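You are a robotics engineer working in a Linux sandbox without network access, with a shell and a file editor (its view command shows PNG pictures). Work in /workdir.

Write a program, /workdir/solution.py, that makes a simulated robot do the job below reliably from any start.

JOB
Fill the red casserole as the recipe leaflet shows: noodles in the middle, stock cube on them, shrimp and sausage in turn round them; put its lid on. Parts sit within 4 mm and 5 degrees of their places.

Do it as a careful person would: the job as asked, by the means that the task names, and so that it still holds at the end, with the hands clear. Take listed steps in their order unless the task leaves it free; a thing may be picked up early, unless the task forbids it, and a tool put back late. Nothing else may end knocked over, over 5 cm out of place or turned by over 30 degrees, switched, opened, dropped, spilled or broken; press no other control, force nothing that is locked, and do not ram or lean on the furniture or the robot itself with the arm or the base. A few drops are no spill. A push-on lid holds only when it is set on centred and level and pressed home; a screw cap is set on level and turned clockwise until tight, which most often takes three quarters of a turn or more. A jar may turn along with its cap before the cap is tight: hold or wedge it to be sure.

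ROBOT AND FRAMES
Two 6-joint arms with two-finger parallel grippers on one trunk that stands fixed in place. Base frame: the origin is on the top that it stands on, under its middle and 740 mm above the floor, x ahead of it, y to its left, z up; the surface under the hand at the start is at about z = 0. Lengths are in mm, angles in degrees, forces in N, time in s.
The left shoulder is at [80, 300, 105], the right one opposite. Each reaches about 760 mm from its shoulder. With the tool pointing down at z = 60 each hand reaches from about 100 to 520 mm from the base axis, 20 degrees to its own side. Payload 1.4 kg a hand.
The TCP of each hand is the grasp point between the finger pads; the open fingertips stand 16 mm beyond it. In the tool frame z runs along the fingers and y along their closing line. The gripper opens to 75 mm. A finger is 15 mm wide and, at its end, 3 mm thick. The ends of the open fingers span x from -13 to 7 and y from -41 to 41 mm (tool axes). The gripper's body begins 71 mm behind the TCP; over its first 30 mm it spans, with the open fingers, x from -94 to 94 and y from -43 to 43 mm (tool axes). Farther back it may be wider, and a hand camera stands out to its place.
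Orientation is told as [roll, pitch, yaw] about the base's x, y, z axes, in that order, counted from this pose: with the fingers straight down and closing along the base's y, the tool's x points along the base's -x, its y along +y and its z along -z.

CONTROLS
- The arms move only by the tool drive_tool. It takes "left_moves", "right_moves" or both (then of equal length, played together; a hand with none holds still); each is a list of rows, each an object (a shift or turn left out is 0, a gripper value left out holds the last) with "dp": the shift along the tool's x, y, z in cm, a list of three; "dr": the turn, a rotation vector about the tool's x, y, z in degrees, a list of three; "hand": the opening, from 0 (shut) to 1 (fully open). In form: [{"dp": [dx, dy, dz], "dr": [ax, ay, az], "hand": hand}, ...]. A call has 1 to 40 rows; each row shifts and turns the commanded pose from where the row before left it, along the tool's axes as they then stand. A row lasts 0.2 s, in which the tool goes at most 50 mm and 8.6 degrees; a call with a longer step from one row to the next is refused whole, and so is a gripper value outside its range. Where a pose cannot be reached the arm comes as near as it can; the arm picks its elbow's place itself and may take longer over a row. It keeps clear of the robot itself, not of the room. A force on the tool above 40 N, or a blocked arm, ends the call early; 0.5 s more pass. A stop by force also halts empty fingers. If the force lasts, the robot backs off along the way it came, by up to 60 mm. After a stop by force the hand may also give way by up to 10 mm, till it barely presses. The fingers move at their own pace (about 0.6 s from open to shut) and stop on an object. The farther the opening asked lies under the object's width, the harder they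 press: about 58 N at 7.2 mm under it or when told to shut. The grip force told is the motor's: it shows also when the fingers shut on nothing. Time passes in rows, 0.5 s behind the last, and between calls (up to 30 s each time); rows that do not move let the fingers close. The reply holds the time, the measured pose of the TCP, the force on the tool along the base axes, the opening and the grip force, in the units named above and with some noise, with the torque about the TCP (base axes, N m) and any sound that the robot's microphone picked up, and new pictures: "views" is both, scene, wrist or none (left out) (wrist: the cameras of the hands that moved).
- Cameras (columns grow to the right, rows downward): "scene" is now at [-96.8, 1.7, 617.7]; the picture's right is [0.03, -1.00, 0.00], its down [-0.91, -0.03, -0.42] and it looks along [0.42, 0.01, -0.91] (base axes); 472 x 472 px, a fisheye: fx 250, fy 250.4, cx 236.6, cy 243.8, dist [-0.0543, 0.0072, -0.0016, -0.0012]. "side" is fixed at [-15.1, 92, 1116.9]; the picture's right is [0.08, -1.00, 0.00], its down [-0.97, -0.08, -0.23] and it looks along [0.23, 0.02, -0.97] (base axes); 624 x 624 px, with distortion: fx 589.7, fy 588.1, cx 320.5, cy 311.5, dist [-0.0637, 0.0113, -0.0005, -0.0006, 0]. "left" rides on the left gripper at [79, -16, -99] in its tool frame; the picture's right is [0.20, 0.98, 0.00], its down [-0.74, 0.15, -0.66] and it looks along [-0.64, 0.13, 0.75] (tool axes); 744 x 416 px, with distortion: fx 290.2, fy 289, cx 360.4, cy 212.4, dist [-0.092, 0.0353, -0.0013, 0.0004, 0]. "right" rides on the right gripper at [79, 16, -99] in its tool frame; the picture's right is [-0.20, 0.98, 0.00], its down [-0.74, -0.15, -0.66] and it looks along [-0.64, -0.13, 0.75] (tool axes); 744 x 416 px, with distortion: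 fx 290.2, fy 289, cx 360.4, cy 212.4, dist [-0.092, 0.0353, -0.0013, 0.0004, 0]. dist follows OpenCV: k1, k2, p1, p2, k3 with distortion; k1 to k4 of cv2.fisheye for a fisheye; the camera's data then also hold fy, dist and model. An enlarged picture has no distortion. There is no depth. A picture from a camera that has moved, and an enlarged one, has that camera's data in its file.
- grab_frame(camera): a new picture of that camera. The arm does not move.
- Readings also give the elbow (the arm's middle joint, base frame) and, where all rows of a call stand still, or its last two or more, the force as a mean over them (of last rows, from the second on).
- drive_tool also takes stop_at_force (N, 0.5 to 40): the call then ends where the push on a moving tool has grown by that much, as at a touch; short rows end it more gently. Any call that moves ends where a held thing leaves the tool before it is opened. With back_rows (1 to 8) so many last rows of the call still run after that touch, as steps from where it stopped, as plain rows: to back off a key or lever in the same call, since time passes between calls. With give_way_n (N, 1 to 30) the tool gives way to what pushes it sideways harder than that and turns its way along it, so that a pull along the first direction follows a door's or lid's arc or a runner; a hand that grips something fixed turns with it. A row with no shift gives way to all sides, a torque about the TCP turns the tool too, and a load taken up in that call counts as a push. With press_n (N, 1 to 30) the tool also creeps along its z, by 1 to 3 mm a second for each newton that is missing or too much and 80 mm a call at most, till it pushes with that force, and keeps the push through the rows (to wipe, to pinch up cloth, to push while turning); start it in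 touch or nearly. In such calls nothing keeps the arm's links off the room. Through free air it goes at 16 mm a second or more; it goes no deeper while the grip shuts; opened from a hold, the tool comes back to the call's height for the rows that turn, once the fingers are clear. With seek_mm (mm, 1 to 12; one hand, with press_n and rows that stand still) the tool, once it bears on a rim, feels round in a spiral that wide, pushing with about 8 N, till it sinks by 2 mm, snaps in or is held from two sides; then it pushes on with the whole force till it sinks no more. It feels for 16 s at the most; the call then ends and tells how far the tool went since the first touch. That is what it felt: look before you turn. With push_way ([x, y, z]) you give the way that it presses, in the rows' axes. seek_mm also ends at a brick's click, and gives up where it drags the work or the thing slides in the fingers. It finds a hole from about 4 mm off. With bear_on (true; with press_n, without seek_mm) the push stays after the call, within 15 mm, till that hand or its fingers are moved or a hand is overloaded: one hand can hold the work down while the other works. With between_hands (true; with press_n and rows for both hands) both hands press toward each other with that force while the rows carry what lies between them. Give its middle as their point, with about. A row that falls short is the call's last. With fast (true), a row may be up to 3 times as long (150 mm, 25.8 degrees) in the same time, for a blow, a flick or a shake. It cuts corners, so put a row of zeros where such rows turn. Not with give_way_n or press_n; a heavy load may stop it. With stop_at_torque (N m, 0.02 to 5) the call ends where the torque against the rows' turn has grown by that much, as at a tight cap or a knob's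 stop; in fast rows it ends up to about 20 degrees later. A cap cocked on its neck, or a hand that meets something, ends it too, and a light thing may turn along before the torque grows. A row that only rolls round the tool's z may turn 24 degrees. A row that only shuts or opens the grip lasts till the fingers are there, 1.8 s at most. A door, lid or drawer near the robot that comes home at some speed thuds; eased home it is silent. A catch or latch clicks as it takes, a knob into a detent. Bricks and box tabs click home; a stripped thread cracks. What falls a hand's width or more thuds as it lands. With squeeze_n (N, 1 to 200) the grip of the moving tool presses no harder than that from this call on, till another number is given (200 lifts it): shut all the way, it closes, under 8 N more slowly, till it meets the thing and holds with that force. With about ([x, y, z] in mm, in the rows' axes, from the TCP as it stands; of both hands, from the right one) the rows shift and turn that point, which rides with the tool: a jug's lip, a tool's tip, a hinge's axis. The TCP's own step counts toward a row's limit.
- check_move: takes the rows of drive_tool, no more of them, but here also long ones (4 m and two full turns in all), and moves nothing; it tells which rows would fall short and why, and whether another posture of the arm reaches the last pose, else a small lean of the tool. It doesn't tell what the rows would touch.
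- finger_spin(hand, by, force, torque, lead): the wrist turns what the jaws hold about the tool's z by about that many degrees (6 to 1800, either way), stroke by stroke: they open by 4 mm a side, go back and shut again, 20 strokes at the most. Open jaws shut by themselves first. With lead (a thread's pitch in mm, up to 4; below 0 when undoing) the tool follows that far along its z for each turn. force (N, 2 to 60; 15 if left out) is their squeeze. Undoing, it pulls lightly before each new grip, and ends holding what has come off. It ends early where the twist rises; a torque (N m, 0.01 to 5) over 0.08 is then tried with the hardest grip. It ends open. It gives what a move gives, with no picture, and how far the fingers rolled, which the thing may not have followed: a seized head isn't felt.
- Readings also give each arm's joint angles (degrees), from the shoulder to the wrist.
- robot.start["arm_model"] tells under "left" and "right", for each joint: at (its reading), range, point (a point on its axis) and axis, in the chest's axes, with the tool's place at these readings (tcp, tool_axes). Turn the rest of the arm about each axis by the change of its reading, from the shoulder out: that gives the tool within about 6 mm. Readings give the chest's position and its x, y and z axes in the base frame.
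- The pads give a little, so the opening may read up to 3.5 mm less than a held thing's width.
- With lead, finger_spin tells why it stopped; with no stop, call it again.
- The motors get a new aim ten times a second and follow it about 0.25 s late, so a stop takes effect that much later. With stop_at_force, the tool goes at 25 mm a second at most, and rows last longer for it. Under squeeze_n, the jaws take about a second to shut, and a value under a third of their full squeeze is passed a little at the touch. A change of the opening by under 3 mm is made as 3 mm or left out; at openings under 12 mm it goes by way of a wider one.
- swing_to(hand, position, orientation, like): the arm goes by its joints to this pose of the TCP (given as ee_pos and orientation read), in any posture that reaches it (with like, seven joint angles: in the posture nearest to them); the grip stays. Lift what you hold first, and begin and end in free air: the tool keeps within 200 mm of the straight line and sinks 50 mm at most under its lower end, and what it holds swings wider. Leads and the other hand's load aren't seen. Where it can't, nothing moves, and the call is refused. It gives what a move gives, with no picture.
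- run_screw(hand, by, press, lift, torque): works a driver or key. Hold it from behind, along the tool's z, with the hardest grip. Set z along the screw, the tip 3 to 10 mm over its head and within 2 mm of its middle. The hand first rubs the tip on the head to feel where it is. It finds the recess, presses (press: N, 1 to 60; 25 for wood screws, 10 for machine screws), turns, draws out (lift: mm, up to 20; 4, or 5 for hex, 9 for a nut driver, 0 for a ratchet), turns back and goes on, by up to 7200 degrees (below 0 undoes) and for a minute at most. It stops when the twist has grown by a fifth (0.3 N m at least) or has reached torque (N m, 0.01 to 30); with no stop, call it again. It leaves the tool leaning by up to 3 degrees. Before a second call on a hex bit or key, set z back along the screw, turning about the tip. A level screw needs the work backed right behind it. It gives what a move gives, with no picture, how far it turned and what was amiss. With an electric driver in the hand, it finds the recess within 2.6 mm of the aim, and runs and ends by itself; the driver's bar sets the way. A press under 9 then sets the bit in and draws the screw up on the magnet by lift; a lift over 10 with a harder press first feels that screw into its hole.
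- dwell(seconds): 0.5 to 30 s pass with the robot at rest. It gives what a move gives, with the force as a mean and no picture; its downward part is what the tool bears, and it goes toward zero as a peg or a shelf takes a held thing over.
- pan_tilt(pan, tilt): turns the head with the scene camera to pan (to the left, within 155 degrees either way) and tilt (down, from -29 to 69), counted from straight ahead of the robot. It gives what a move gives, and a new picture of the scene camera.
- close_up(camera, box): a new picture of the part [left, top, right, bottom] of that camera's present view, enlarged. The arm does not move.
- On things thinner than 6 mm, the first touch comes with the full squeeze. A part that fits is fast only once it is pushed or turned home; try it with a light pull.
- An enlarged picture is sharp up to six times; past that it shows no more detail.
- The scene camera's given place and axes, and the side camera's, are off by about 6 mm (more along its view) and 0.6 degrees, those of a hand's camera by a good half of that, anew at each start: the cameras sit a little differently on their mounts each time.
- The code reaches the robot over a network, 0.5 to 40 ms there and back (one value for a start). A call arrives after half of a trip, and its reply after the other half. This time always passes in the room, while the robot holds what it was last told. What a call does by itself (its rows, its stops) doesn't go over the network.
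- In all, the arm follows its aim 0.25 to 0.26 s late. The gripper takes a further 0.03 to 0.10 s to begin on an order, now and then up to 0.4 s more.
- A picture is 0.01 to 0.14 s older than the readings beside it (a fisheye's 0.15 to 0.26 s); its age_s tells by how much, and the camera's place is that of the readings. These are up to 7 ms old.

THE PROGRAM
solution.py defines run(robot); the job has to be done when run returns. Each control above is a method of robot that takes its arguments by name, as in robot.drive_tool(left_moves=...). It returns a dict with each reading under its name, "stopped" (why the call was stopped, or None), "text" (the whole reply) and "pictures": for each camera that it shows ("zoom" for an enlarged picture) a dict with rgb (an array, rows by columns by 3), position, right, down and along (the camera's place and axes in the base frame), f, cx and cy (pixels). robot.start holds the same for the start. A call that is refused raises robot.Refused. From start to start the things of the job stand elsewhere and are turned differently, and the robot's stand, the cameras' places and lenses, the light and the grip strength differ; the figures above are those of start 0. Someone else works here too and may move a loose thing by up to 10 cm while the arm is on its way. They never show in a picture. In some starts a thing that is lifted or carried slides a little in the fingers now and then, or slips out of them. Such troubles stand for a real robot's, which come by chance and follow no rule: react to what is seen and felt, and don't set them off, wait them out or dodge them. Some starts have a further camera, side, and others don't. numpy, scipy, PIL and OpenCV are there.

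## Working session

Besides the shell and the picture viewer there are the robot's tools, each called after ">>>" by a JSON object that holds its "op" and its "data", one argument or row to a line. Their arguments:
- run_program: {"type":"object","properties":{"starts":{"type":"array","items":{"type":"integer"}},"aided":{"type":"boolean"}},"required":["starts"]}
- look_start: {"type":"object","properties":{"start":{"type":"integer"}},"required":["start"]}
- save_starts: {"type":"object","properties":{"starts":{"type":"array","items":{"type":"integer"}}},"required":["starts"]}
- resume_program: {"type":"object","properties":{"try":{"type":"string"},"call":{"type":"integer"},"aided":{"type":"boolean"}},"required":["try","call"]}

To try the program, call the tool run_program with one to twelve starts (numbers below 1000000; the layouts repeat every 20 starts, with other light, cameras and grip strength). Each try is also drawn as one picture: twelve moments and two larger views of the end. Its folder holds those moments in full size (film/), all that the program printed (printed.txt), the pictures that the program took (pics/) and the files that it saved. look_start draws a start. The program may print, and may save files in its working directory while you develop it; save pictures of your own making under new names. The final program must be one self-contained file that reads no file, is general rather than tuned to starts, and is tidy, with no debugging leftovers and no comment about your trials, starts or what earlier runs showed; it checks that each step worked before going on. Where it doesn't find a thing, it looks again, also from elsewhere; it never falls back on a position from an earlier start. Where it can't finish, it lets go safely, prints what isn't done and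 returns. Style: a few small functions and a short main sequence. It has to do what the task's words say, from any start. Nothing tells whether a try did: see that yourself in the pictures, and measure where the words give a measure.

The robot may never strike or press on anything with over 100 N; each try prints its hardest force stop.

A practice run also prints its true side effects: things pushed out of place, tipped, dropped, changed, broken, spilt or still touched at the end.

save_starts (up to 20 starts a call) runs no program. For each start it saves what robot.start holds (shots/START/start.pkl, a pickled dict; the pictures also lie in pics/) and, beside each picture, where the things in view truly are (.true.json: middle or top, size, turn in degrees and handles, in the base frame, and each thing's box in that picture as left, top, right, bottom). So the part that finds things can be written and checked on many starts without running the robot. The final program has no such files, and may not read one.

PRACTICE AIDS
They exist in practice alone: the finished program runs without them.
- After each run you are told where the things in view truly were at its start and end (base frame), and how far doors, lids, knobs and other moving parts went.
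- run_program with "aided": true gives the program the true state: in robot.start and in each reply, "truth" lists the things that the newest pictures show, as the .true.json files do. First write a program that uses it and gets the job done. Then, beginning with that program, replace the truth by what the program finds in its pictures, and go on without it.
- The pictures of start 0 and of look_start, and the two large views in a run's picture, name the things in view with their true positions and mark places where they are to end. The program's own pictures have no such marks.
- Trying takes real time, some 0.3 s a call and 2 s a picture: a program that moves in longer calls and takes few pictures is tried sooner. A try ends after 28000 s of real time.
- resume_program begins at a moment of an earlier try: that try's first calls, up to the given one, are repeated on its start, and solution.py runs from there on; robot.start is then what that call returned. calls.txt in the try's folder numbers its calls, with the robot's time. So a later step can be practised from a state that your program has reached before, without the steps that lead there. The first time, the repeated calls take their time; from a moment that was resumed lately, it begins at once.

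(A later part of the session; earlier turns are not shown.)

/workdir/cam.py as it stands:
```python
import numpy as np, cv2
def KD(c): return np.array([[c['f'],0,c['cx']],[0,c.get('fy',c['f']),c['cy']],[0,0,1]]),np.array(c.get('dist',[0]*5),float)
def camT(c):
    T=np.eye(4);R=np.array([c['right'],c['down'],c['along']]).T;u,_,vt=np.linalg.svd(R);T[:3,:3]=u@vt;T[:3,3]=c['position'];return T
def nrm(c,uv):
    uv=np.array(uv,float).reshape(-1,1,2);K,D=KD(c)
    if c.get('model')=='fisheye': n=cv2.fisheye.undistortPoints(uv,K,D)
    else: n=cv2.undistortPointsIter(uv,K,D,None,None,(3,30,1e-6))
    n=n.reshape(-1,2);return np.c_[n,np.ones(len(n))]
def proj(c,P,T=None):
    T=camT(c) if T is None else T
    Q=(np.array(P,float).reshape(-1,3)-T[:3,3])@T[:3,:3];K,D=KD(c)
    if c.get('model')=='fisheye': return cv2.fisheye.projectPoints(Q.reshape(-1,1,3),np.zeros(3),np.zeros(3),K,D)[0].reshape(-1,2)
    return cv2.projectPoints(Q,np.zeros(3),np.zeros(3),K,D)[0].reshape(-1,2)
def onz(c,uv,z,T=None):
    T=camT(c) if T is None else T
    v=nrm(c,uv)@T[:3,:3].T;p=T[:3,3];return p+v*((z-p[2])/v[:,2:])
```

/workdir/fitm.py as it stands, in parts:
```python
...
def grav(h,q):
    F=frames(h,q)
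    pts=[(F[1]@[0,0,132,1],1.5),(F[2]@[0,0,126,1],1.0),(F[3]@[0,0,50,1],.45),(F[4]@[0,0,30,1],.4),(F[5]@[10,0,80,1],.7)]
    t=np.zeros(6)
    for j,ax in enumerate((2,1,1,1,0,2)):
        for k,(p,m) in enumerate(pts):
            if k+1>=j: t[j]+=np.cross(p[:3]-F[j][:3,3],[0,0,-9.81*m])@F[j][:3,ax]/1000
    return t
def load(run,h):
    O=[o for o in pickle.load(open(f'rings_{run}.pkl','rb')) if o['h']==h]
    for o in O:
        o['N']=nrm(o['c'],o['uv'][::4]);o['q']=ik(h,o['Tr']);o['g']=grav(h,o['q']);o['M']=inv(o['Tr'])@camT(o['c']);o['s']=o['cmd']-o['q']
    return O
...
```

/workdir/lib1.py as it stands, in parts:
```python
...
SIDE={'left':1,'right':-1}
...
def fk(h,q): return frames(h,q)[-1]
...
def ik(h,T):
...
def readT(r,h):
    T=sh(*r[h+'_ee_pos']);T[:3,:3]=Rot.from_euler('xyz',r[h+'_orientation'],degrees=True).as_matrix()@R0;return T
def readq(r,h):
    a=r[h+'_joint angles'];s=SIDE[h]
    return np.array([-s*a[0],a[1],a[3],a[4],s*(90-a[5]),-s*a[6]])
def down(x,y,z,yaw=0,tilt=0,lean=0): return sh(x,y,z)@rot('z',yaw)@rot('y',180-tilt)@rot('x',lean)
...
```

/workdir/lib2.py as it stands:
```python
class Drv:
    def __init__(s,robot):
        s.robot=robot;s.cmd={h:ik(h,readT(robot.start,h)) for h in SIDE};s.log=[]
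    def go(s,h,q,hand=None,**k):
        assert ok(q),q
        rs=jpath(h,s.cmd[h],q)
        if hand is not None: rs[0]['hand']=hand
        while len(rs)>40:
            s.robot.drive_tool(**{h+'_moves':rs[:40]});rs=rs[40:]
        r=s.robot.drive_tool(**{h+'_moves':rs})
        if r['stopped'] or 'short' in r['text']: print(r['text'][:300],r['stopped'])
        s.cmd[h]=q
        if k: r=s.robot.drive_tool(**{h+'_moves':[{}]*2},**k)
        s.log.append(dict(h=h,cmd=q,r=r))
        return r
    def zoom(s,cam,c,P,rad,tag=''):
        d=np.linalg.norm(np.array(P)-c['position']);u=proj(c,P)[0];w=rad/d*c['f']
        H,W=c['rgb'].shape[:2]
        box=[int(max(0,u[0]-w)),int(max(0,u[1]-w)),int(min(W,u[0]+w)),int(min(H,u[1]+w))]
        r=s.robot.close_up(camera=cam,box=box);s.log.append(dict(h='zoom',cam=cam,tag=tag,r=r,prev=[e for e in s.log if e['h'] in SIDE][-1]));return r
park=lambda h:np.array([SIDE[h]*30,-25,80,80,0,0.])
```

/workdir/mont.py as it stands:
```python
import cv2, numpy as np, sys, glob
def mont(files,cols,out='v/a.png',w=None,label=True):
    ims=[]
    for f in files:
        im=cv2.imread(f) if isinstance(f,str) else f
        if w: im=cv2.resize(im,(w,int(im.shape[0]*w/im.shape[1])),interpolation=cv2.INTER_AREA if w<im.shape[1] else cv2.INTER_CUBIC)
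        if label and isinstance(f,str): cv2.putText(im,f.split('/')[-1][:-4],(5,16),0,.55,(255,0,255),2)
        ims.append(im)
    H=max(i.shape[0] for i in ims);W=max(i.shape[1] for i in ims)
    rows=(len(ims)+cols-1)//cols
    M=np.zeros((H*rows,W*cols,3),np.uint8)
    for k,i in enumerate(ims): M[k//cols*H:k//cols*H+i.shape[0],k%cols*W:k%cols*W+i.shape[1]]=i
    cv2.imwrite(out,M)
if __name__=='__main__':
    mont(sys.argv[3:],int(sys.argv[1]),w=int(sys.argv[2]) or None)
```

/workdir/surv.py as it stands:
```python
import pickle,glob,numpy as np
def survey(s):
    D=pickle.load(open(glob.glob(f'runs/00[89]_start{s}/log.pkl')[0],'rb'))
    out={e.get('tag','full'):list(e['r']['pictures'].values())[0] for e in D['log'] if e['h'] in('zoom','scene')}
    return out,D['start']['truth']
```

```bash
cd /workdir; cat > lag.py <<'E'
from fitm import *
import glob
for run in ('006_start10','010_start0'):
  D=pickle.load(open(f'runs/{run}/log.pkl','rb'))
  for h in SIDE:
    L=[e for e in D['log'] if e['h']==h]
    q=np.array([ik(h,readT(e['r'],h)) for e in L]);c=np.array([e['cmd'] for e in L]);g=np.array([grav(h,x) for x in q])
    d=np.diff(q,axis=0);lag=(c-q)[1:];g=g[1:]
    print(run,h,len(L))
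    for j in range(6):
        k=np.abs(d[:,j])>1.5
        if k.sum()<6: continue
        s=np.sign(d[k,j])
        A=np.c_[s,np.ones(k.sum())]
        x=np.linalg.lstsq(A,lag[k,j],rcond=None)[0];r1=(A@x-lag[k,j]).std()
        A=np.c_[s,np.ones(k.sum()),g[k,j],s*np.abs(g[k,j])]
        y=np.linalg.lstsq(A,lag[k,j],rcond=1e-6)[0];r2=(A@y-lag[k,j]).std()
        print('  J',j+1,k.sum(),x,round(r1,3),'|',y,round(r2,3),'g',g[k,j].min().round(1),g[k,j].max().round(1))
E
python3 lag.py; python3 - <<'E'
import pickle
D=pickle.load(open('/workdir/runs/010_start0/log.pkl','rb'))
e=[e for e in D['log'] if e['h']=='left'][4]
print({k:v for k,v in e['r'].items() if k not in('pictures','truth')})
z=[e for e in D['log'] if e['h']=='zoom' and e['cam']=='left'][0]
print({k:v for k,v in z['r'].items() if k not in('pictures','truth')})
print({k:(v.shape if k=='rgb' else v) for k,v in z['r']['pictures']['zoom'].items()})
print(z['r'].get('truth'))
E
```

```text
006_start10 left 42
  J 1 36 [ 0.44 -0.17] 0.186 | [ 0.44 -0.17  0.    0.  ] 0.186 g 0.0 0.0
  J 2 38 [ 1.28 -0.11] 0.309 | [ 0.35 -0.37  0.02  0.14] 0.248 g 1.1 9.9
  J 3 40 [0.98 0.01] 0.406 | [ 0.35  1.36 -0.27  0.13] 0.402 g 4.5 5.4
  J 4 31 [ 1.06 -0.15] 0.287 | [ 1.11 -0.16  0.36 -0.04] 0.282 g -0.3 0.3
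  J 5 30 [1.01 0.03] 0.111 | [ 1.02  0.03  0.12 -0.07] 0.11 g -0.2 0.2
  J 6 40 [ 0.73 -0.07] 0.22 | [ 0.72 -0.07  2.56  0.96] 0.219 g -0.0 0.0
006_start10 right 42
  J 1 40 [ 0.39 -0.09] 0.212 | [ 0.39 -0.09  0.    0.  ] 0.212 g 0.0 0.0
  J 2 38 [1.33 0.04] 0.394 | [ 0.08 -0.1  -0.01  0.17] 0.25 g 0.9 10.0
  J 3 37 [ 1.05 -0.43] 0.394 | [ 0.72 -0.05 -0.08  0.06] 0.394 g 4.5 5.4
  J 4 29 [0.95 0.16] 0.217 | [0.91 0.15 0.19 0.28] 0.214 g -0.4 1.1
  J 5 34 [ 1.05 -0.02] 0.123 | [ 1.05 -0.03 -0.52 -0.37] 0.117 g -0.2 0.2
  J 6 40 [ 0.75 -0.06] 0.238 | [  0.89  -0.06  -2.44 -22.82] 0.223 g -0.0 0.0
010_start0 left 31
  J 1 12 [0.37 0.09] 0.18 | [0.37 0.09 0.   0.  ] 0.18 g 0.0 0.0
  J 2 9 [ 1.13 -0.12] 0.419 | [ 0.34  0.08 -0.07  0.15] 0.2 g 1.0 8.8
  J 3 17 [ 0.95 -0.07] 0.258 | [-0.02 -0.57  0.1   0.19] 0.258 g 4.6 5.1
  J 4 10 [1.2 0.2] 0.26 | [ 1.48  0.18  1.51 -9.02] 0.241 g -0.1 0.0
  J 6 12 [ 1.78 -0.24] 0.61 | [   2.06   -0.3   148.82 -352.39] 0.588 g -0.0 0.0
010_start0 right 26
  J 1 9 [ 0.59 -0.14] 0.168 | [ 0.59 -0.14  0.    0.  ] 0.168 g 0.0 0.0
  J 2 8 [ 0.96 -0.  ] 0.342 | [ 0.34  0.38 -0.08  0.11] 0.181 g 1.6 7.7
  J 3 19 [ 1.01 -0.36] 0.26 | [ 0.57 -4.32  0.79  0.09] 0.248 g 4.7 5.1
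  J 4 15 [1.38 0.21] 0.375 | [ 1.49  0.28  1.16 -1.62] 0.354 g -0.3 0.0
  J 6 10 [ 1.83 -0.08] 0.559 | [   2.17   -0.46 -673.96   21.57] 0.226 g -0.0 0.0
{'stopped': None, 'text': "clock: 16.6\nleft_ee_pos: [214.3, -21.5, 107.9]\nleft_orientation: [0.6, -0.9, -153.9]\nleft_force: [0.2, 0.8, 3.4]\nleft_mean force: [0.35, 0.24, 2.7]\nleft_torque: [0.05, 0.13, 0.05]\nleft_opening: 75.0\nleft_finger_force: 0.0\nleft_joint angles: [71.0, 18.7, 0.0, 86.5, 74.2, 89.2, -82.9]\nleft_elbow: [94.1, 201.0, 354.9]\nright_ee_pos: [244.0, -404.1, 335.7]\nright_orientation: [0.7, -45.4, -30.7]\nright_force: [0.6, 2.8, 3.0]\nright_mean force: [1.18, 2.36, 2.78]\nright_torque: [0.05, 0.0, -0.08]\nright_opening: 75.0\nright_finger_force: 0.0\nright_joint angles: [-29.5, -25.2, 0.0, 79.5, 80.3, 90.1, 0.8]\nright_elbow: [-21.0, -253.9, 344.1]\nleft joints allow a turn about the tool's z of: [30.0, -210.0]\nchest position: [0.1, -0.1, 105.0]\nchest axes: [[1.0, 0.0, 0.0], [0.0, 1.0, 0.0], [0.0, 0.0, 1.0]]\nhead pan, tilt: [1.6, 65.0]", 'clock': 16.6, 'left_ee_pos': [214.3, -21.5, 107.9], 'left_orientation': [0.6, -0.9, -153.9], 'left_force': [0.2, 0.8, 3.4], 'left_mean force': [0.35, 0.24, 2.7], 'left_torque': [0.05, 0.13, 0.05], 'left_opening': 75.0, 'left_finger_force': 0.0, 'left_joint angles': [71.0, 18.7, 0.0, 86.5, 74.2, 89.2, -82.9], 'left_elbow': [94.1, 201.0, 354.9], 'right_ee_pos': [244.0, -404.1, 335.7], 'right_orientation': [0.7, -45.4, -30.7], 'right_force': [0.6, 2.8, 3.0], 'right_mean force': [1.18, 2.36, 2.78], 'right_torque': [0.05, 0.0, -0.08], 'right_opening': 75.0, 'right_finger_force': 0.0, 'right_joint angles': [-29.5, -25.2, 0.0, 79.5, 80.3, 90.1, 0.8], 'right_elbow': [-21.0, -253.9, 344.1], "left joints allow a turn about the tool's z of": [30.0, -210.0], 'chest position':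 [0.1, -0.1, 105.0], 'chest axes': [[1.0, 0.0, 0.0], [0.0, 1.0, 0.0], [0.0, 0.0, 1.0]], 'head pan, tilt': [1.6, 65.0]}
{'stopped': None, 'text': '3.22 times; it has an f, cx and cy of its own', '3.22 times; it has an f, cx and cy of its own': ''}
{'position': array([278.6,  29.8, 205. ]), 'right': array([ 0.6123, -0.7906,  0.0054]), 'down': array([-0.5892, -0.4517,  0.6699]), 'along': array([-0.5272, -0.4133, -0.7425]), 'f': 933.8, 'cx': 373.4, 'cy': 508.6, 'age_s': 0.035, 'rgb': (417, 744, 3)}
[{'name': 'red casserole', 'centre': [271.0, 150.0, 34.0], 'size': [225.0, 303.0, 68.0], 'yaw': -90.0, 'tilt': 0, 'foot_top_z': [0.0, 68.0]}, {'name': 'boiled shrimp', 'centre': [155.0, -26.0, 16.0], 'size': [41.0, 33.0, 15.0], 'yaw': -69.0, 'tilt': 0, 'foot_top_z': [9.0, 24.0]}, {'name': 'smoked sausage chunk', 'centre': [89.0, -162.0, 17.0], 'size': [33.0, 33.0, 28.0], 'yaw': -84.0, 'tilt': 90, 'foot_top_z': [-6.0, 39.0]}, {'name': 'boiled shrimp', 'centre': [121.0, -96.0, 16.0], 'size': [41.0, 33.0, 15.0], 'yaw': 137.0, 'tilt': 0, 'foot_top_z': [9.0, 24.0]}, {'name': 'smoked sausage chunk', 'centre': [212.0, -174.0, 23.0], 'size': [33.0, 33.0, 28.0], 'yaw': -115.0, 'tilt': 0, 'foot_top_z': [9.0, 37.0]}, {'name': 'boiled shrimp', 'centre': [211.0, -24.0, 16.0], 'size': [41.0, 33.0, 15.0], 'yaw': 91.0, 'tilt': 0, 'foot_top_z': [9.0, 24.0]}, {'name': 'smoked sausage chunk', 'centre': [311.0, -167.0, 23.0], 'size': [33.0, 33.0, 28.0], 'yaw': 121.0, 'tilt': 0, 'foot_top_z': [9.0, 37.0]}, {'name': 'boiled shrimp', 'centre': [215.0, -99.0, 16.0], 'size': [41.0, 33.0, 15.0], 'yaw': 171.0, 'tilt': 0, 'foot_top_z': [9.0, 24.0]}, {'name': 'smoked sausage chunk', 'centre': [273.0, -97.0, 23.0], 'size': [33.0, 33.0, 28.0], 'yaw': -4.0, 'tilt': 0, 'foot_top_z': [9.0, 37.0]}, {'name': 'half noodle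 block', 'centre': [571.0, -150.0, 12.0], 'size': [46.0, 90.0, 24.0], 'yaw': 147.0, 'tilt': 0, 'foot_top_z': [0.0, 24.0]}, {'name': 'half noodle block', 'centre': [363.0, -69.0, 21.0], 'size': [46.0, 90.0, 24.0], 'yaw': -111.0, 'tilt': 0, 'foot_top_z': [9.0, 33.0]}, {'name': 'stock cube', 'centre': [365.0, -204.0, 11.0], 'size': [21.0, 21.0, 19.0], 'yaw': 9.0, 'tilt': 90, 'foot_top_z': [0.0, 21.0]}, {'name': 'casserole lid', 'centre': [247.0, 407.0, 29.0], 'size': [226.0, 226.0, 58.0], 'yaw': 87.0, 'tilt': 0, 'foot_top_z': [0.0, 58.0], 'handles': [[247.0, 407.0, 52.0]]}, {'name': 'white prep board', 'centre': [265.0, -85.0, 5.0], 'size': [200.0, 300.0, 9.0], 'yaw': -89.0, 'tilt': 0, 'foot_top_z': [0.0, 9.0]}, {'name': 'sausage round', 'centre': [215.0, -254.0, 17.0], 'size': [34.0, 34.0, 21.0], 'yaw': -81.0, 'tilt': 0, 'foot_top_z': [6.0, 27.0]}, {'name': 'sausage round', 'centre': [153.0, -254.0, 17.0], 'size': [34.0, 34.0, 21.0], 'yaw': -99.0, 'tilt': 0, 'foot_top_z': [6.0, 27.0]}]
```

```bash
cd /workdir; python3 - <<'E'
import pickle,cv2
from mont import mont
D=pickle.load(open('/workdir/runs/010_start0/log.pkl','rb'))
Z=[e for e in D['log'] if e['h']=='zoom' and e['cam']!='side']
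print([e['tag'] for e in Z])
ims=[e['r']['pictures']['zoom']['rgb'][...,::-1].copy() for e in Z]
mont([ims[i] for i in (0,2,4,7,9,10,13,14,16)],3,w=600)
E
```

```text
['shrimp', 'shrimp', 'shrimp', 'shrimp', 'pot', 'pot', 'pot', 'lid', 'lid', 'cube', 'cube', 'cube', 'sausage', 'sausage', 'sausage', 'lying', 'lying']
```

View /workdir/v/a.png

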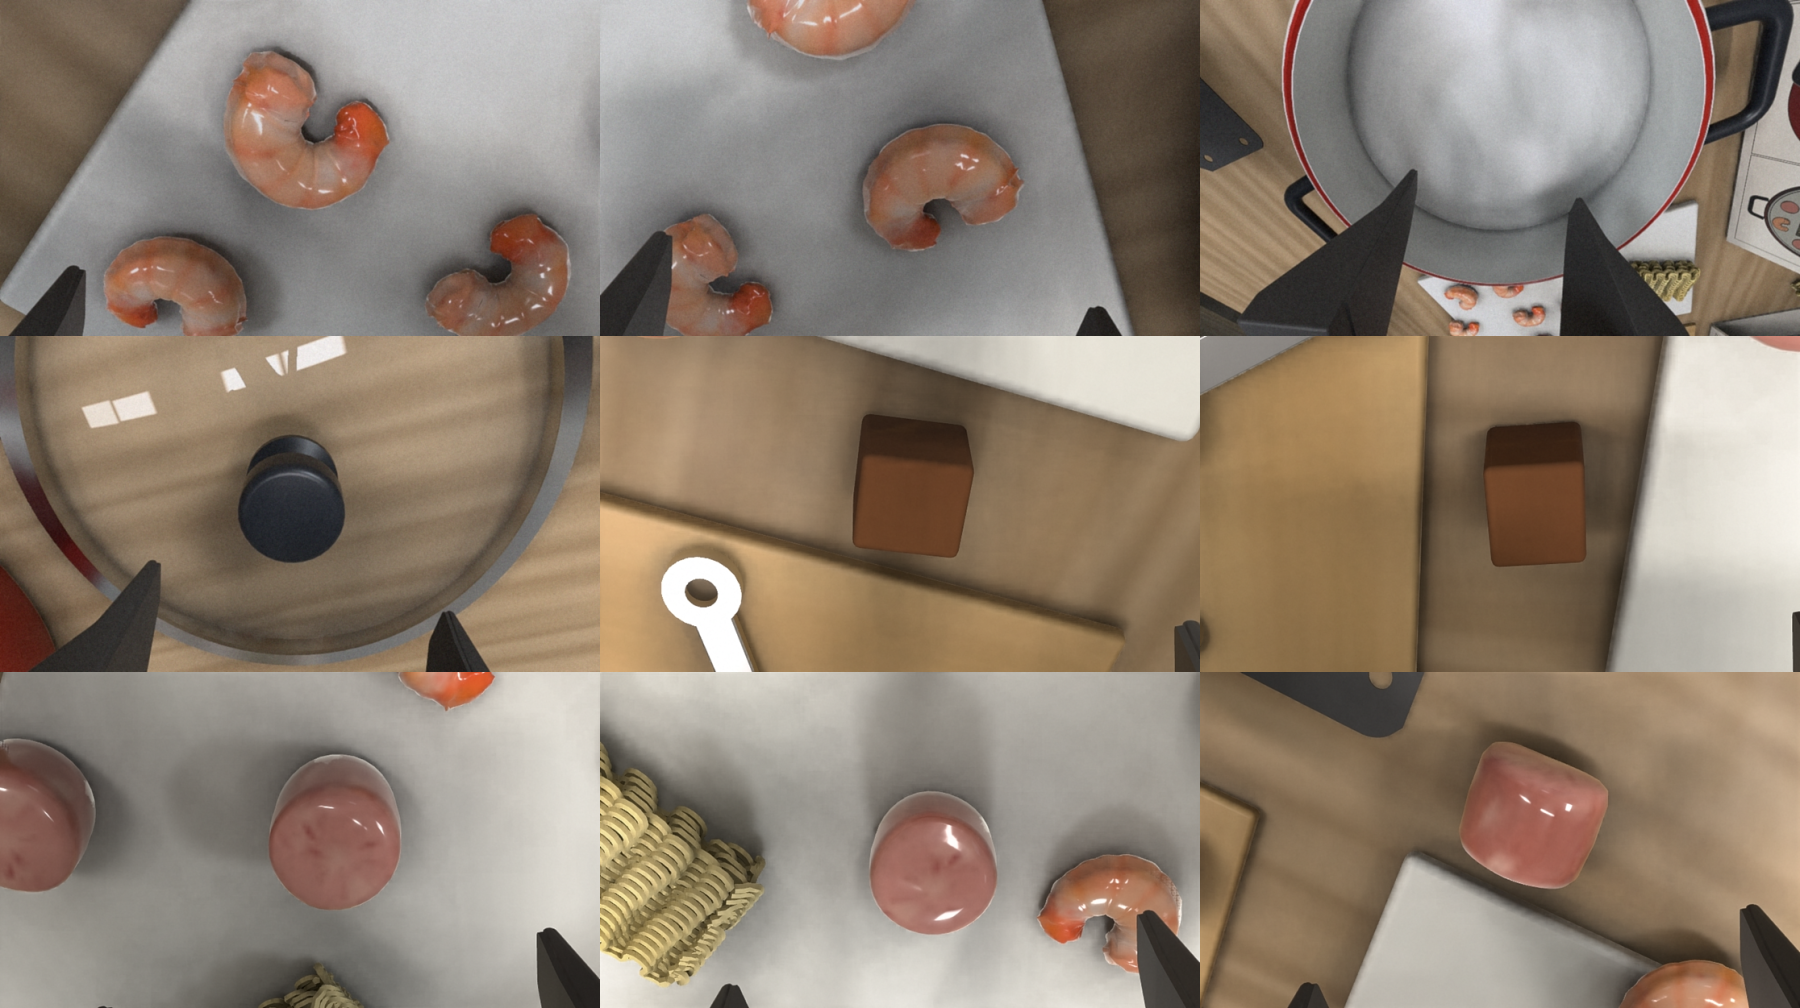

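```bash
cd /workdir; cat lib1.py cam.py lib2.py > solution.py; cat >> solution.py <<'E'
def run(robot):
    d=Drv(robot)
    for h in SIDE:
        q0=ik(h,down(400,300*SIDE[h],150,0,10)) ; 
        q0=np.array([0,10,85,60,0,0.]) if h=='left' else np.array([0,35,50,60,10,40.])
        d.go(h,q0-4)
        for s in list(np.arange(-4,0.01,.2))+list(np.arange(0,-4.01,-.2)):
            d.go(h,q0+s)
    pickle.dump(dict(log=[dict(h=e['h'],cmd=e['cmd'],r={k:v for k,v in e['r'].items() if k!='pictures'}) for e in d.log]),open('log.pkl','wb'))
E
```

```text
(no output)
```

>>> {"op": "run_program", "data": {
  "starts": [1],
  "aided": true
}}

```text
start 1: the program ran to its end; ended at 66 s after 86 calls; force stops 0; side effects: skewer leaflet is still touched; picture: runs/011_start1/film.png
truly, at the start (base frame, mm): red casserole middle [262.0, 102.0, 34.0], turned -92.0 degrees; boiled shrimp middle [123.0, -67.0, 16.0], turned -131.0 degrees; smoked sausage chunk middle [114.0, -202.0, 23.0], turned -20.0 degrees; boiled shrimp middle [150.0, -149.0, 16.0], turned 8.0 degrees; smoked sausage chunk middle [210.0, -220.0, 23.0], turned -42.0 degrees; boiled shrimp middle [214.0, -86.0, 16.0], turned 88.0 degrees; smoked sausage chunk middle [442.0, -235.0, 14.0], turned 156.0 degrees; boiled shrimp middle [210.0, -147.0, 16.0], turned -95.0 degrees; smoked sausage chunk middle [308.0, -213.0, 23.0], turned -177.0 degrees; half noodle block middle [293.0, -116.0, 21.0], turned -5.0 degrees; half noodle block middle [375.0, -118.0, 21.0], turned 1.0 degrees; stock cube middle [482.0, -177.0, 10.0], turned 177.0 degrees; casserole lid middle [307.0, 358.0, 29.0], turned -92.0 degrees; three-armed spreader middle [369.0, -335.0, 14.0], turned -90.0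 degrees; green pepper square middle [277.0, -304.0, 11.0], turned -90.0 degrees; steel skewer middle [383.0, -457.0, 70.0], turned -90.0 degrees
truly, at the end (base frame, mm): red casserole middle [262.0, 102.0, 34.0], turned -92.0 degrees; boiled shrimp middle [123.0, -67.0, 16.0], turned -131.0 degrees; smoked sausage chunk middle [114.0, -202.0, 23.0], turned -20.0 degrees; boiled shrimp middle [150.0, -149.0, 16.0], turned 8.0 degrees; smoked sausage chunk middle [210.0, -220.0, 23.0], turned -42.0 degrees; boiled shrimp middle [214.0, -86.0, 16.0], turned 88.0 degrees; smoked sausage chunk middle [442.0, -235.0, 14.0], turned 156.0 degrees; boiled shrimp middle [210.0, -147.0, 16.0], turned -95.0 degrees; smoked sausage chunk middle [308.0, -213.0, 23.0], turned -177.0 degrees; half noodle block middle [293.0, -116.0, 21.0], turned -5.0 degrees; half noodle block middle [375.0, -118.0, 21.0], turned 1.0 degrees; stock cube middle [482.0, -177.0, 10.0], turned 177.0 degrees; casserole lid middle [307.0, 358.0, 29.0], turned -92.0 degrees; recipe leaflet middle [543.0, 100.0, 133.0], turned -90.0 degrees; skewer leaflet middle [548.0, -504.0, 133.0], turned -91.0 degrees; three-armed spreader middle [369.0, -335.0, 14.0], turned -90.0 degrees
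```

```bash
cd /workdir; cat > stair.py <<'E'
from lib1 import *
import sys
np.set_printoptions(precision=2,suppress=True,linewidth=170)
D=pickle.load(open('runs/011_start1/log.pkl','rb'))
for h in SIDE:
    L=[e for e in D['log'] if e['h']==h]
    print(h,fk(h,L[21]['cmd'])[:3,3])
    for e in L[::1] if h=='left' else L[::3]:
        print(round(e['cmd'][0],1),e['cmd']-ik(h,readT(e['r'],h)),np.round(e['cmd']-readq(e['r'],h),1),e['r']['clock'])
E
python3 stair.py
```

```text
left [436.78 300.   167.02]
-4.0 [-0.36 -1.37  1.07 -1.91 -1.07 -0.93] [-0.3 -1.3  1.  -1.8 -1.1 -0.9] 1.8
-4.0 [-0.36 -1.37  0.92 -1.17 -0.77 -0.87] [-0.3 -1.3  0.9 -1.2 -0.8 -0.8] 2.5
-3.8 [-0.16 -1.21  0.92 -0.93 -0.58 -0.66] [-0.2 -1.1  0.8 -0.8 -0.6 -0.6] 3.2
-3.6 [-0.03 -0.93  0.79 -0.58 -0.37 -0.43] [ 0.  -0.9  0.8 -0.6 -0.4 -0.5] 3.9
-3.4 [ 0.   -0.71  0.87 -0.37 -0.22 -0.28] [ 0.  -0.7  0.9 -0.4 -0.2 -0.3] 4.6
-3.2 [ 0.18 -0.58  0.91 -0.25 -0.04 -0.09] [ 0.2 -0.6  0.9 -0.2  0.  -0.1] 5.3
-3.0 [ 0.33 -0.38  0.58 -0.12  0.09  0.09] [ 0.3 -0.3  0.5  0.   0.1  0.1] 6.0
-2.8 [ 0.51 -0.16  0.72  0.13  0.29  0.28] [ 0.5 -0.1  0.7  0.2  0.3  0.3] 6.8
-2.6 [0.46 0.01 0.62 0.27 0.43 0.44] [0.5 0.1 0.5 0.3 0.5 0.4] 7.5
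-2.4 [0.45 0.24 0.64 0.52 0.62 0.64] [0.5 0.2 0.6 0.5 0.7 0.6] 8.2
-2.2 [0.58 0.34 0.67 0.69 0.77 0.79] [0.6 0.4 0.6 0.7 0.8 0.8] 8.9
-2.0 [0.52 0.58 0.5  0.81 1.02 0.96] [0.5 0.6 0.5 0.8 1.  1. ] 9.6
-1.8 [0.59 0.79 0.56 0.95 1.12 0.88] [0.6 0.8 0.5 1.  1.1 0.9] 10.3
-1.6 [0.41 1.01 0.48 1.13 0.97 1.03] [0.4 1.  0.5 1.1 1.  1. ] 11.1
-1.4 [0.56 1.16 0.39 1.28 1.02 1.03] [0.6 1.2 0.4 1.3 1.1 1. ] 11.8
-1.2 [0.61 1.33 0.63 1.09 1.07 0.86] [0.6 1.4 0.6 1.2 1.1 0.9] 12.5
-1.0 [0.4  1.26 0.63 1.17 0.99 0.97] [0.4 1.3 0.6 1.2 0.9 0.9] 13.4
-0.8 [0.27 1.03 0.64 1.01 0.69 0.74] [0.3 1.  0.6 1.  0.8 0.8] 14.1
-0.6 [0.49 1.13 0.91 1.04 0.89 0.95] [0.5 1.2 0.8 1.1 0.9 0.9] 14.8
-0.4 [0.51 1.37 0.4  1.21 1.04 0.74] [0.5 1.4 0.4 1.2 1.  0.7] 15.7
-0.2 [0.4  1.36 0.52 1.1  0.92 0.94] [0.4 1.3 0.5 1.1 0.9 0.9] 16.4
0.0 [0.57 1.42 0.77 0.99 1.06 0.86] [0.6 1.5 0.7 1.  1.1 0.9] 17.2
0.0 [0.56 1.43 0.74 1.02 1.05 0.84] [0.6 1.5 0.7 1.  1.1 0.9] 17.9
-0.2 [0.35 1.28 0.46 0.85 0.8  0.73] [0.4 1.3 0.5 0.8 0.8 0.7] 18.6
-0.4 [0.21 1.06 0.29 0.64 0.68 0.49] [0.2 1.1 0.3 0.6 0.6 0.5] 19.3
-0.6 [0.11 0.85 0.09 0.44 0.48 0.29] [0.1 0.9 0.1 0.4 0.4 0.3] 20.0
-0.8 [-0.04  0.65 -0.08  0.22  0.3   0.14] [-0.1  0.7 -0.1  0.2  0.3  0.1] 20.7
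-1.0 [-0.15  0.45 -0.28  0.02  0.14  0.01] [-0.2  0.5 -0.3  0.   0.1  0. ] 21.4
-1.2 [-0.3   0.24 -0.45 -0.21 -0.08 -0.23] [-0.3  0.3 -0.5 -0.2 -0.1 -0.2] 22.2
-1.4 [-0.48  0.11 -0.71 -0.31 -0.27 -0.41] [-0.5  0.1 -0.7 -0.3 -0.3 -0.4] 22.9
-1.6 [-0.54 -0.13 -0.83 -0.56 -0.45 -0.58] [-0.6 -0.1 -0.9 -0.5 -0.4 -0.6] 23.7
-1.8 [-0.54 -0.36 -0.94 -0.82 -0.6  -0.69] [-0.5 -0.3 -1.  -0.7 -0.6 -0.7] 24.4
-2.0 [-0.7  -0.5  -1.2  -0.92 -0.83 -0.94] [-0.7 -0.5 -1.2 -0.9 -0.8 -0.9] 25.1
-2.2 [-0.67 -0.76 -1.25 -1.2  -1.02 -1.12] [-0.6 -0.7 -1.4 -1.1 -1.  -1.1] 25.8
-2.4 [-0.66 -0.8  -1.31 -1.11 -1.06 -0.88] [-0.7 -0.9 -1.3 -1.1 -1.1 -0.9] 26.6
-2.6 [-0.68 -1.06 -1.4  -1.07 -1.16 -0.93] [-0.7 -1.  -1.4 -1.  -1.2 -0.9] 27.5
-2.8 [-0.71 -1.19 -1.5  -0.83 -1.36 -0.99] [-0.6 -1.2 -1.5 -0.9 -1.3 -0.9] 28.2
-3.0 [-0.57 -1.46 -1.31 -0.88 -1.22 -0.82] [-0.6 -1.4 -1.4 -0.9 -1.2 -0.8] 28.9
-3.2 [-0.44 -1.67 -1.2  -1.19 -1.   -0.65] [-0.4 -1.6 -1.4 -1.1 -1.  -0.6] 29.6
-3.4 [-0.44 -1.77 -1.13 -1.17 -1.11 -0.78] [-0.4 -1.8 -1.2 -1.2 -1.1 -0.8] 30.3
-3.6 [-0.51 -1.88 -1.12 -1.19 -0.97 -0.8 ] [-0.5 -1.9 -1.1 -1.3 -1.  -0.8] 31.0
-3.8 [-0.4  -1.94 -0.86 -1.41 -0.78 -0.75] [-0.4 -1.9 -0.9 -1.4 -0.7 -0.7] 31.9
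-4.0 [-0.57 -1.77 -1.06 -1.28 -0.96 -0.7 ] [-0.6 -1.8 -1.1 -1.3 -0.9 -0.7] 32.6
right [ 581.81 -301.02  184.24]
-4.0 [-0.75  1.51 -1.68 -2.28  1.33  1.36] [-0.7  1.5 -1.6 -2.3  1.4  1.4] 35.1
-3.6 [-0.21  1.94 -1.39 -0.36  0.9   0.64] [-0.2  1.9 -1.3 -0.4  0.8  0.6] 37.4
-3.0 [ 0.14  1.76 -0.59  0.06  1.09  0.57] [ 0.1  1.8 -0.8  0.2  1.1  0.6] 39.6
-2.4 [0.57 1.48 0.19 0.56 1.4  0.7 ] [0.5 1.5 0.2 0.6 1.3 0.7] 41.7
-1.8 [0.42 1.94 0.5  1.28 0.82 0.74] [0.4 1.9 0.5 1.3 0.8 0.8] 43.9
-1.2 [0.6  2.57 0.35 1.9  0.2  0.62] [0.6 2.6 0.3 2.  0.1 0.6] 46.0
-0.6 [0.75 3.03 0.6  2.43 0.   0.76] [ 0.7  3.   0.7  2.4 -0.1  0.7] 48.3
0.0 [ 0.87  3.41  1.15  2.95 -0.37  0.78] [ 0.8  3.4  1.1  2.9 -0.4  0.8] 50.5
-0.4 [ 0.45  2.86  1.03  2.4  -0.86  0.29] [ 0.4  2.9  1.   2.4 -0.9  0.3] 52.6
-1.0 [ 0.12  2.38  0.32  1.86 -1.33 -0.24] [ 0.1  2.4  0.3  1.9 -1.4 -0.3] 54.8
-1.6 [-0.46  1.87 -0.39  1.35 -1.98 -0.78] [-0.4  1.8 -0.3  1.3 -2.  -0.8] 56.9
-2.2 [-0.62  1.32 -0.84  0.63 -1.26 -0.89] [-0.6  1.3 -0.8  0.6 -1.2 -0.9] 59.1
-2.8 [-0.96  0.58 -1.03 -0.24 -1.02 -1.06] [-0.9  0.7 -1.2 -0.1 -1.  -1. ] 61.2
-3.4 [-0.88 -0.03 -0.76 -0.82 -0.74 -0.69] [-0.9  0.1 -1.  -0.7 -0.7 -0.7] 63.4
-4.0 [-0.93 -0.39 -1.71 -0.89 -0.21 -0.75] [-0.9 -0.4 -1.6 -1.  -0.2 -0.8] 65.6
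```

```bash
cd /workdir
python3 - <<'E'
from surv import *
from mont import mont
ims=[]
for s in (22,25,31,39):
    p,t=survey(s)
    for k in ('all','near','far'):
        ims.append(p[k]['rgb'][...,::-1].copy()); print(s,k,p[k]['f'],p[k]['rgb'].shape)
mont(ims,6)
E
```

```text
22 all 270.3 (472, 472, 3)
22 near 898.7 (472, 472, 3)
22 far 1075.8 (472, 472, 3)
25 all 270.3 (472, 472, 3)
25 near 838.5 (472, 472, 3)
25 far 1038.2 (472, 472, 3)
31 all 270.3 (472, 472, 3)
31 near 896.0 (472, 472, 3)
31 far 1071.8 (472, 472, 3)
39 all 270.3 (472, 472, 3)
39 near 796.7 (472, 472, 3)
39 far 1016.2 (472, 472, 3)
```

View /workdir/v/a.png

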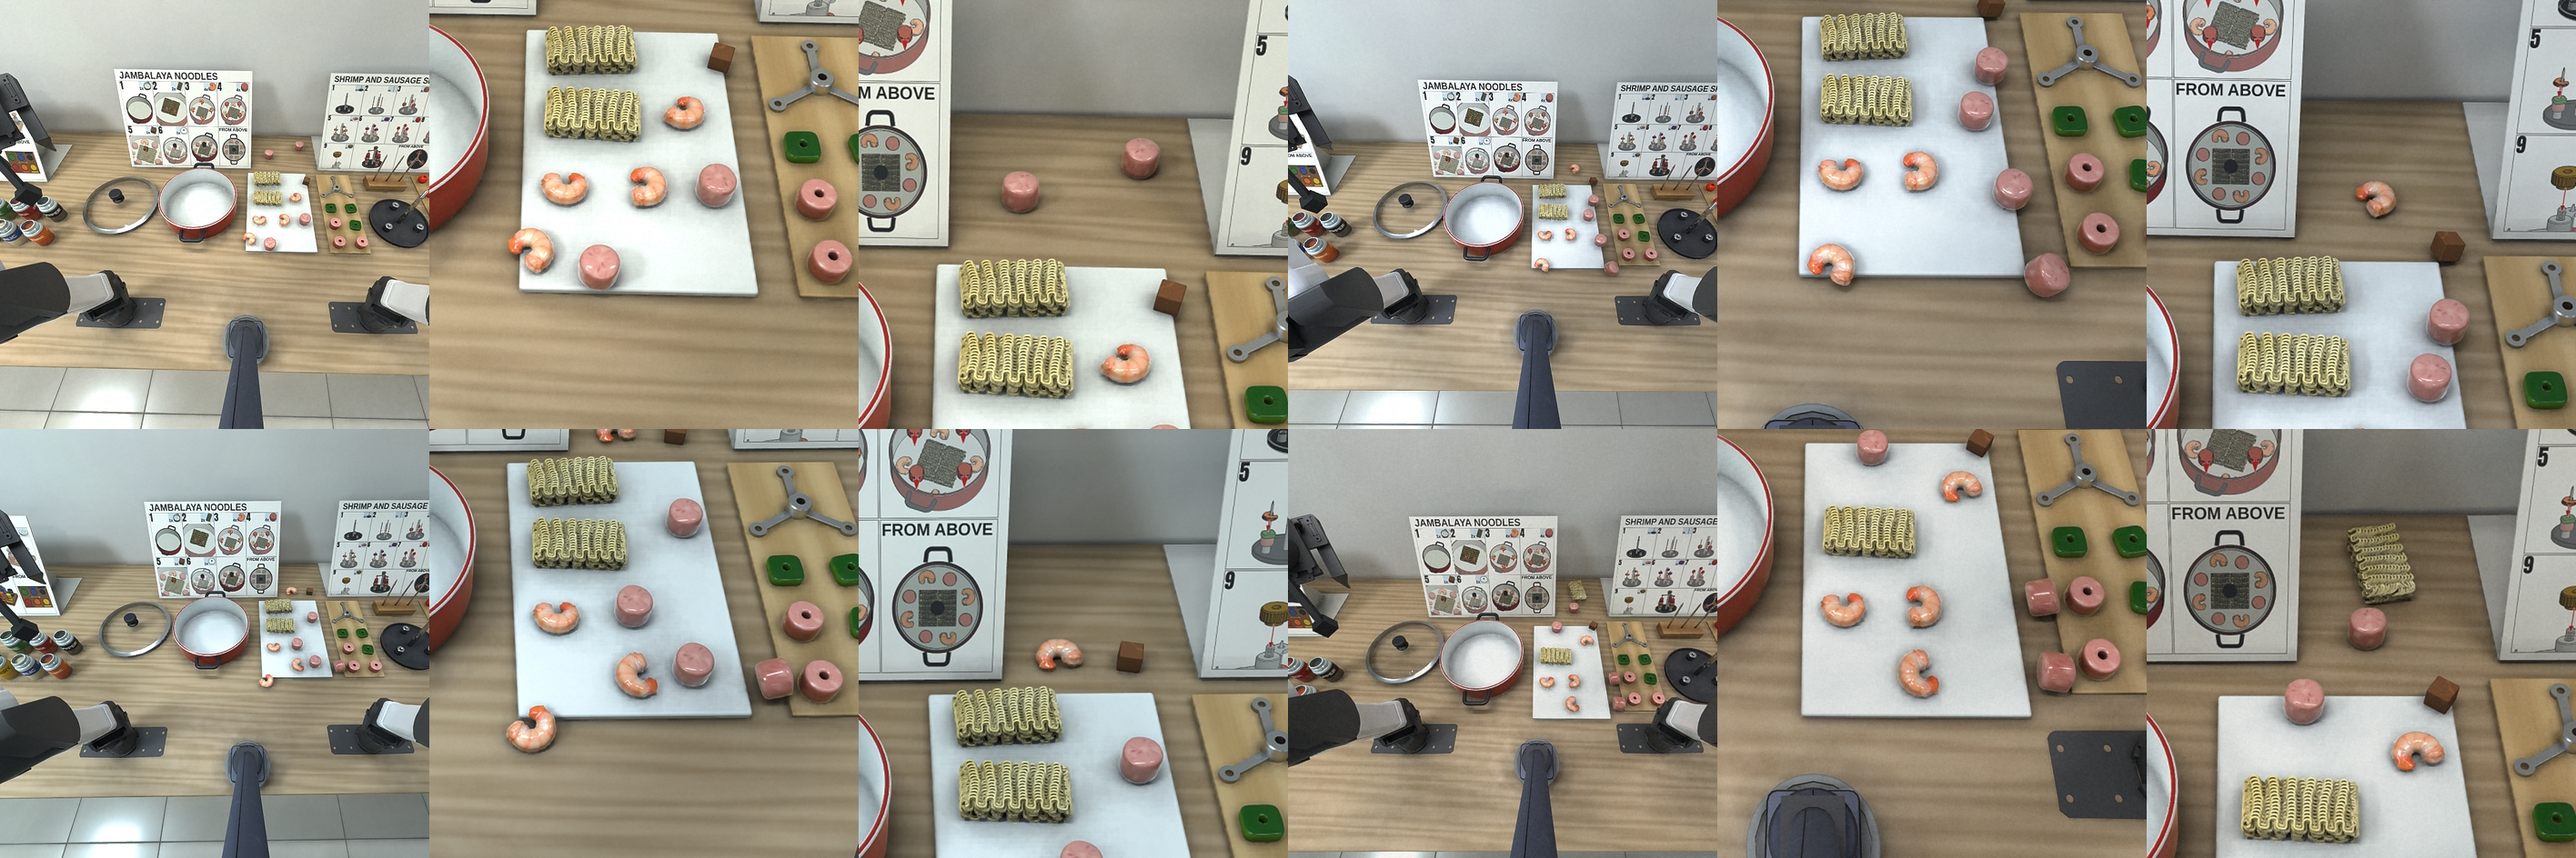

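```bash
cd /workdir; cat > col.py <<'E'
from surv import *
from cam import *
import cv2
def feat(rgb,white):
    f=cv2.GaussianBlur(rgb.astype(np.float32),(0,0),1.0)/white*200+12
    L=np.log(f);return np.stack([L[...,0]-L[...,1],L[...,1]-L[...,2],L.mean(-1)-np.log(212)],-1)
cols={'boiled shrimp':(0,128,255),'smoked sausage chunk':(200,0,255),'half noodle block':(0,200,200),'stock cube':(0,0,120),'wood':(60,120,60),'white':(255,0,0),'small':(0,0,0)}
S={k:[] for k in cols}
for s in range(20,40):
    p,T=survey(s);C=[t for t in T if t['name']=='red casserole'][0]['centre']
    def pix(c,P,im):
        uv=np.round(proj(c,P)).astype(int);k=(uv>=0).all(1)&(uv<472).all(1);return im[uv[k,1],uv[k,0]]
    g=np.mgrid[-1:1:15j,-1:1:15j].reshape(2,-1).T
    white=np.median(pix(p['pot'],np.c_[C[:2]+g*45+[30,0],0*g[:,0]+4],p['pot']['rgb']),0)
    o=[]
    for k in('near','far'):
        F=feat(p[k]['rgb'],white)
        for t in T:
            if t['name'] in cols:
                r={'boiled shrimp':12,'smoked sausage chunk':7,'half noodle block':13,'stock cube':3}[t['name']]
                S[t['name']].append(pix(p[k],np.c_[t['centre'][:2]+g*r,0*g[:,0]+t['centre'][2]],F))
        S['wood'].append(pix(p[k],np.c_[C[:2]+g*[110,5]+[60,-135],0*g[:,0]],F))
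        S['wood'].append(pix(p[k],np.c_[C[:2]+g*[20,50]+[-210,-200],0*g[:,0]],F))
        S['white'].append(pix(p[k],np.c_[C[:2]+g*[100,80]+[10,-240],0*g[:,0]+9],F))
        S['small'].append(pix(p[k],np.c_[C[:2]+g*[100,5]+[10,-385],0*g[:,0]+6],F))
    print(s,white,np.median(np.vstack(S['wood'][-4:]),0).round(2),np.median(np.vstack(S['white'][-2:]),0).round(2))
im=np.full((700,1500,3),255,np.uint8)
for k in ('white','wood','small','boiled shrimp','smoked sausage chunk','half noodle block','stock cube'):
    X=np.vstack(S[k]);X=X[np.random.permutation(len(X))[:5000]]
    for a,b,l in X:
        cv2.circle(im,(int(150+a*600),int(550-b*600)),1,cols[k],-1)
        cv2.circle(im,(int(1100+(a-.75*b)*600),int(100-l*350)),1,cols[k],-1)
    print(k,np.percentile(X,[10,50,90],axis=0).round(2).tolist())
for v in np.arange(0,1.01,.2):
    cv2.line(im,(int(150+v*600),0),(int(150+v*600),700),(200,200,200));cv2.line(im,(0,int(550-v*600)),(800,int(550-v*600)),(200,200,200))
cv2.imwrite('v/a.png',im)
E
python3 col.py
```

```text
20 [232. 236. 238.] [0.02 0.01 0.02] [0.02 0.01 0.  ]
21 [225. 232. 219.] [ 0.16  0.21 -0.44] [ 0.02  0.02 -0.05]
22 [249. 254. 254.] [ 0.13  0.22 -0.66] [-0.01  0.04 -0.25]
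23 [234. 235. 229.] [ 0.15  0.2  -0.55] [ 0.02  0.03 -0.15]
24 [207. 209. 208.] [ 0.15  0.2  -0.44] [ 0.02  0.02 -0.13]
25 [234. 247. 253.] [ 0.14  0.17 -0.6 ] [ 0.   -0.   -0.25]
26 [245. 251. 249.] [ 0.12  0.19 -0.49] [ 0.01  0.   -0.11]
27 [221. 233. 235.] [ 0.13  0.19 -0.49] [ 0.    0.01 -0.27]
28 [219. 216. 204.] [ 0.16  0.21 -0.55] [0.01 0.01 0.01]
29 [233. 240. 244.] [ 0.16  0.2  -0.58] [ 0.01  0.02 -0.11]
30 [227. 235. 236.] [ 0.14  0.21 -0.8 ] [ 0.01  0.02 -0.26]
31 [213. 236. 244.] [ 0.16  0.19 -0.66] [ 0.02  0.01 -0.23]
32 [238. 221. 196.] [ 0.03  0.04 -0.21] [ 0.01  0.01 -0.05]
33 [180. 191. 194.] [ 0.11  0.13 -0.49] [ 0.01  0.01 -0.16]
34 [255. 255. 255.] [-0.01  0.07 -0.11] [-0.    0.06 -0.08]
35 [219. 221. 216.] [ 0.16  0.2  -0.53] [ 0.01  0.02 -0.08]
36 [255. 250. 231.] [ 0.18  0.23 -0.66] [ 0.04  0.05 -0.18]
37 [213. 232. 245.] [ 0.15  0.2  -0.59] [-0.    0.   -0.15]
38 [217. 232. 237.] [ 0.05  0.08 -0.51] [ 0.    0.01 -0.15]
39 [230. 233. 232.] [ 0.13  0.18 -0.68] [-0.01  0.01 -0.11]
white [[-0.01, -0.0, -0.62], [0.01, 0.02, -0.14], [0.18, 0.32, 0.05]]
wood [[0.01, 0.02, -0.88], [0.14, 0.19, -0.53], [0.17, 0.23, -0.11]]
small [[-0.04, 0.19, -1.17], [0.18, 0.31, -0.57], [0.21, 0.53, -0.37]]
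boiled shrimp [[0.04, 0.03, -0.74], [0.25, 0.18, -0.31], [0.39, 0.26, -0.11]]
smoked sausage chunk [[0.24, 0.04, -0.84], [0.34, 0.07, -0.45], [0.41, 0.14, -0.22]]
half noodle block [[0.05, 0.26, -0.85], [0.07, 0.3, -0.46], [0.1, 0.36, -0.24]]
stock cube [[0.18, 0.23, -1.51], [0.35, 0.31, -1.18], [0.38, 0.37, -0.86]]
```

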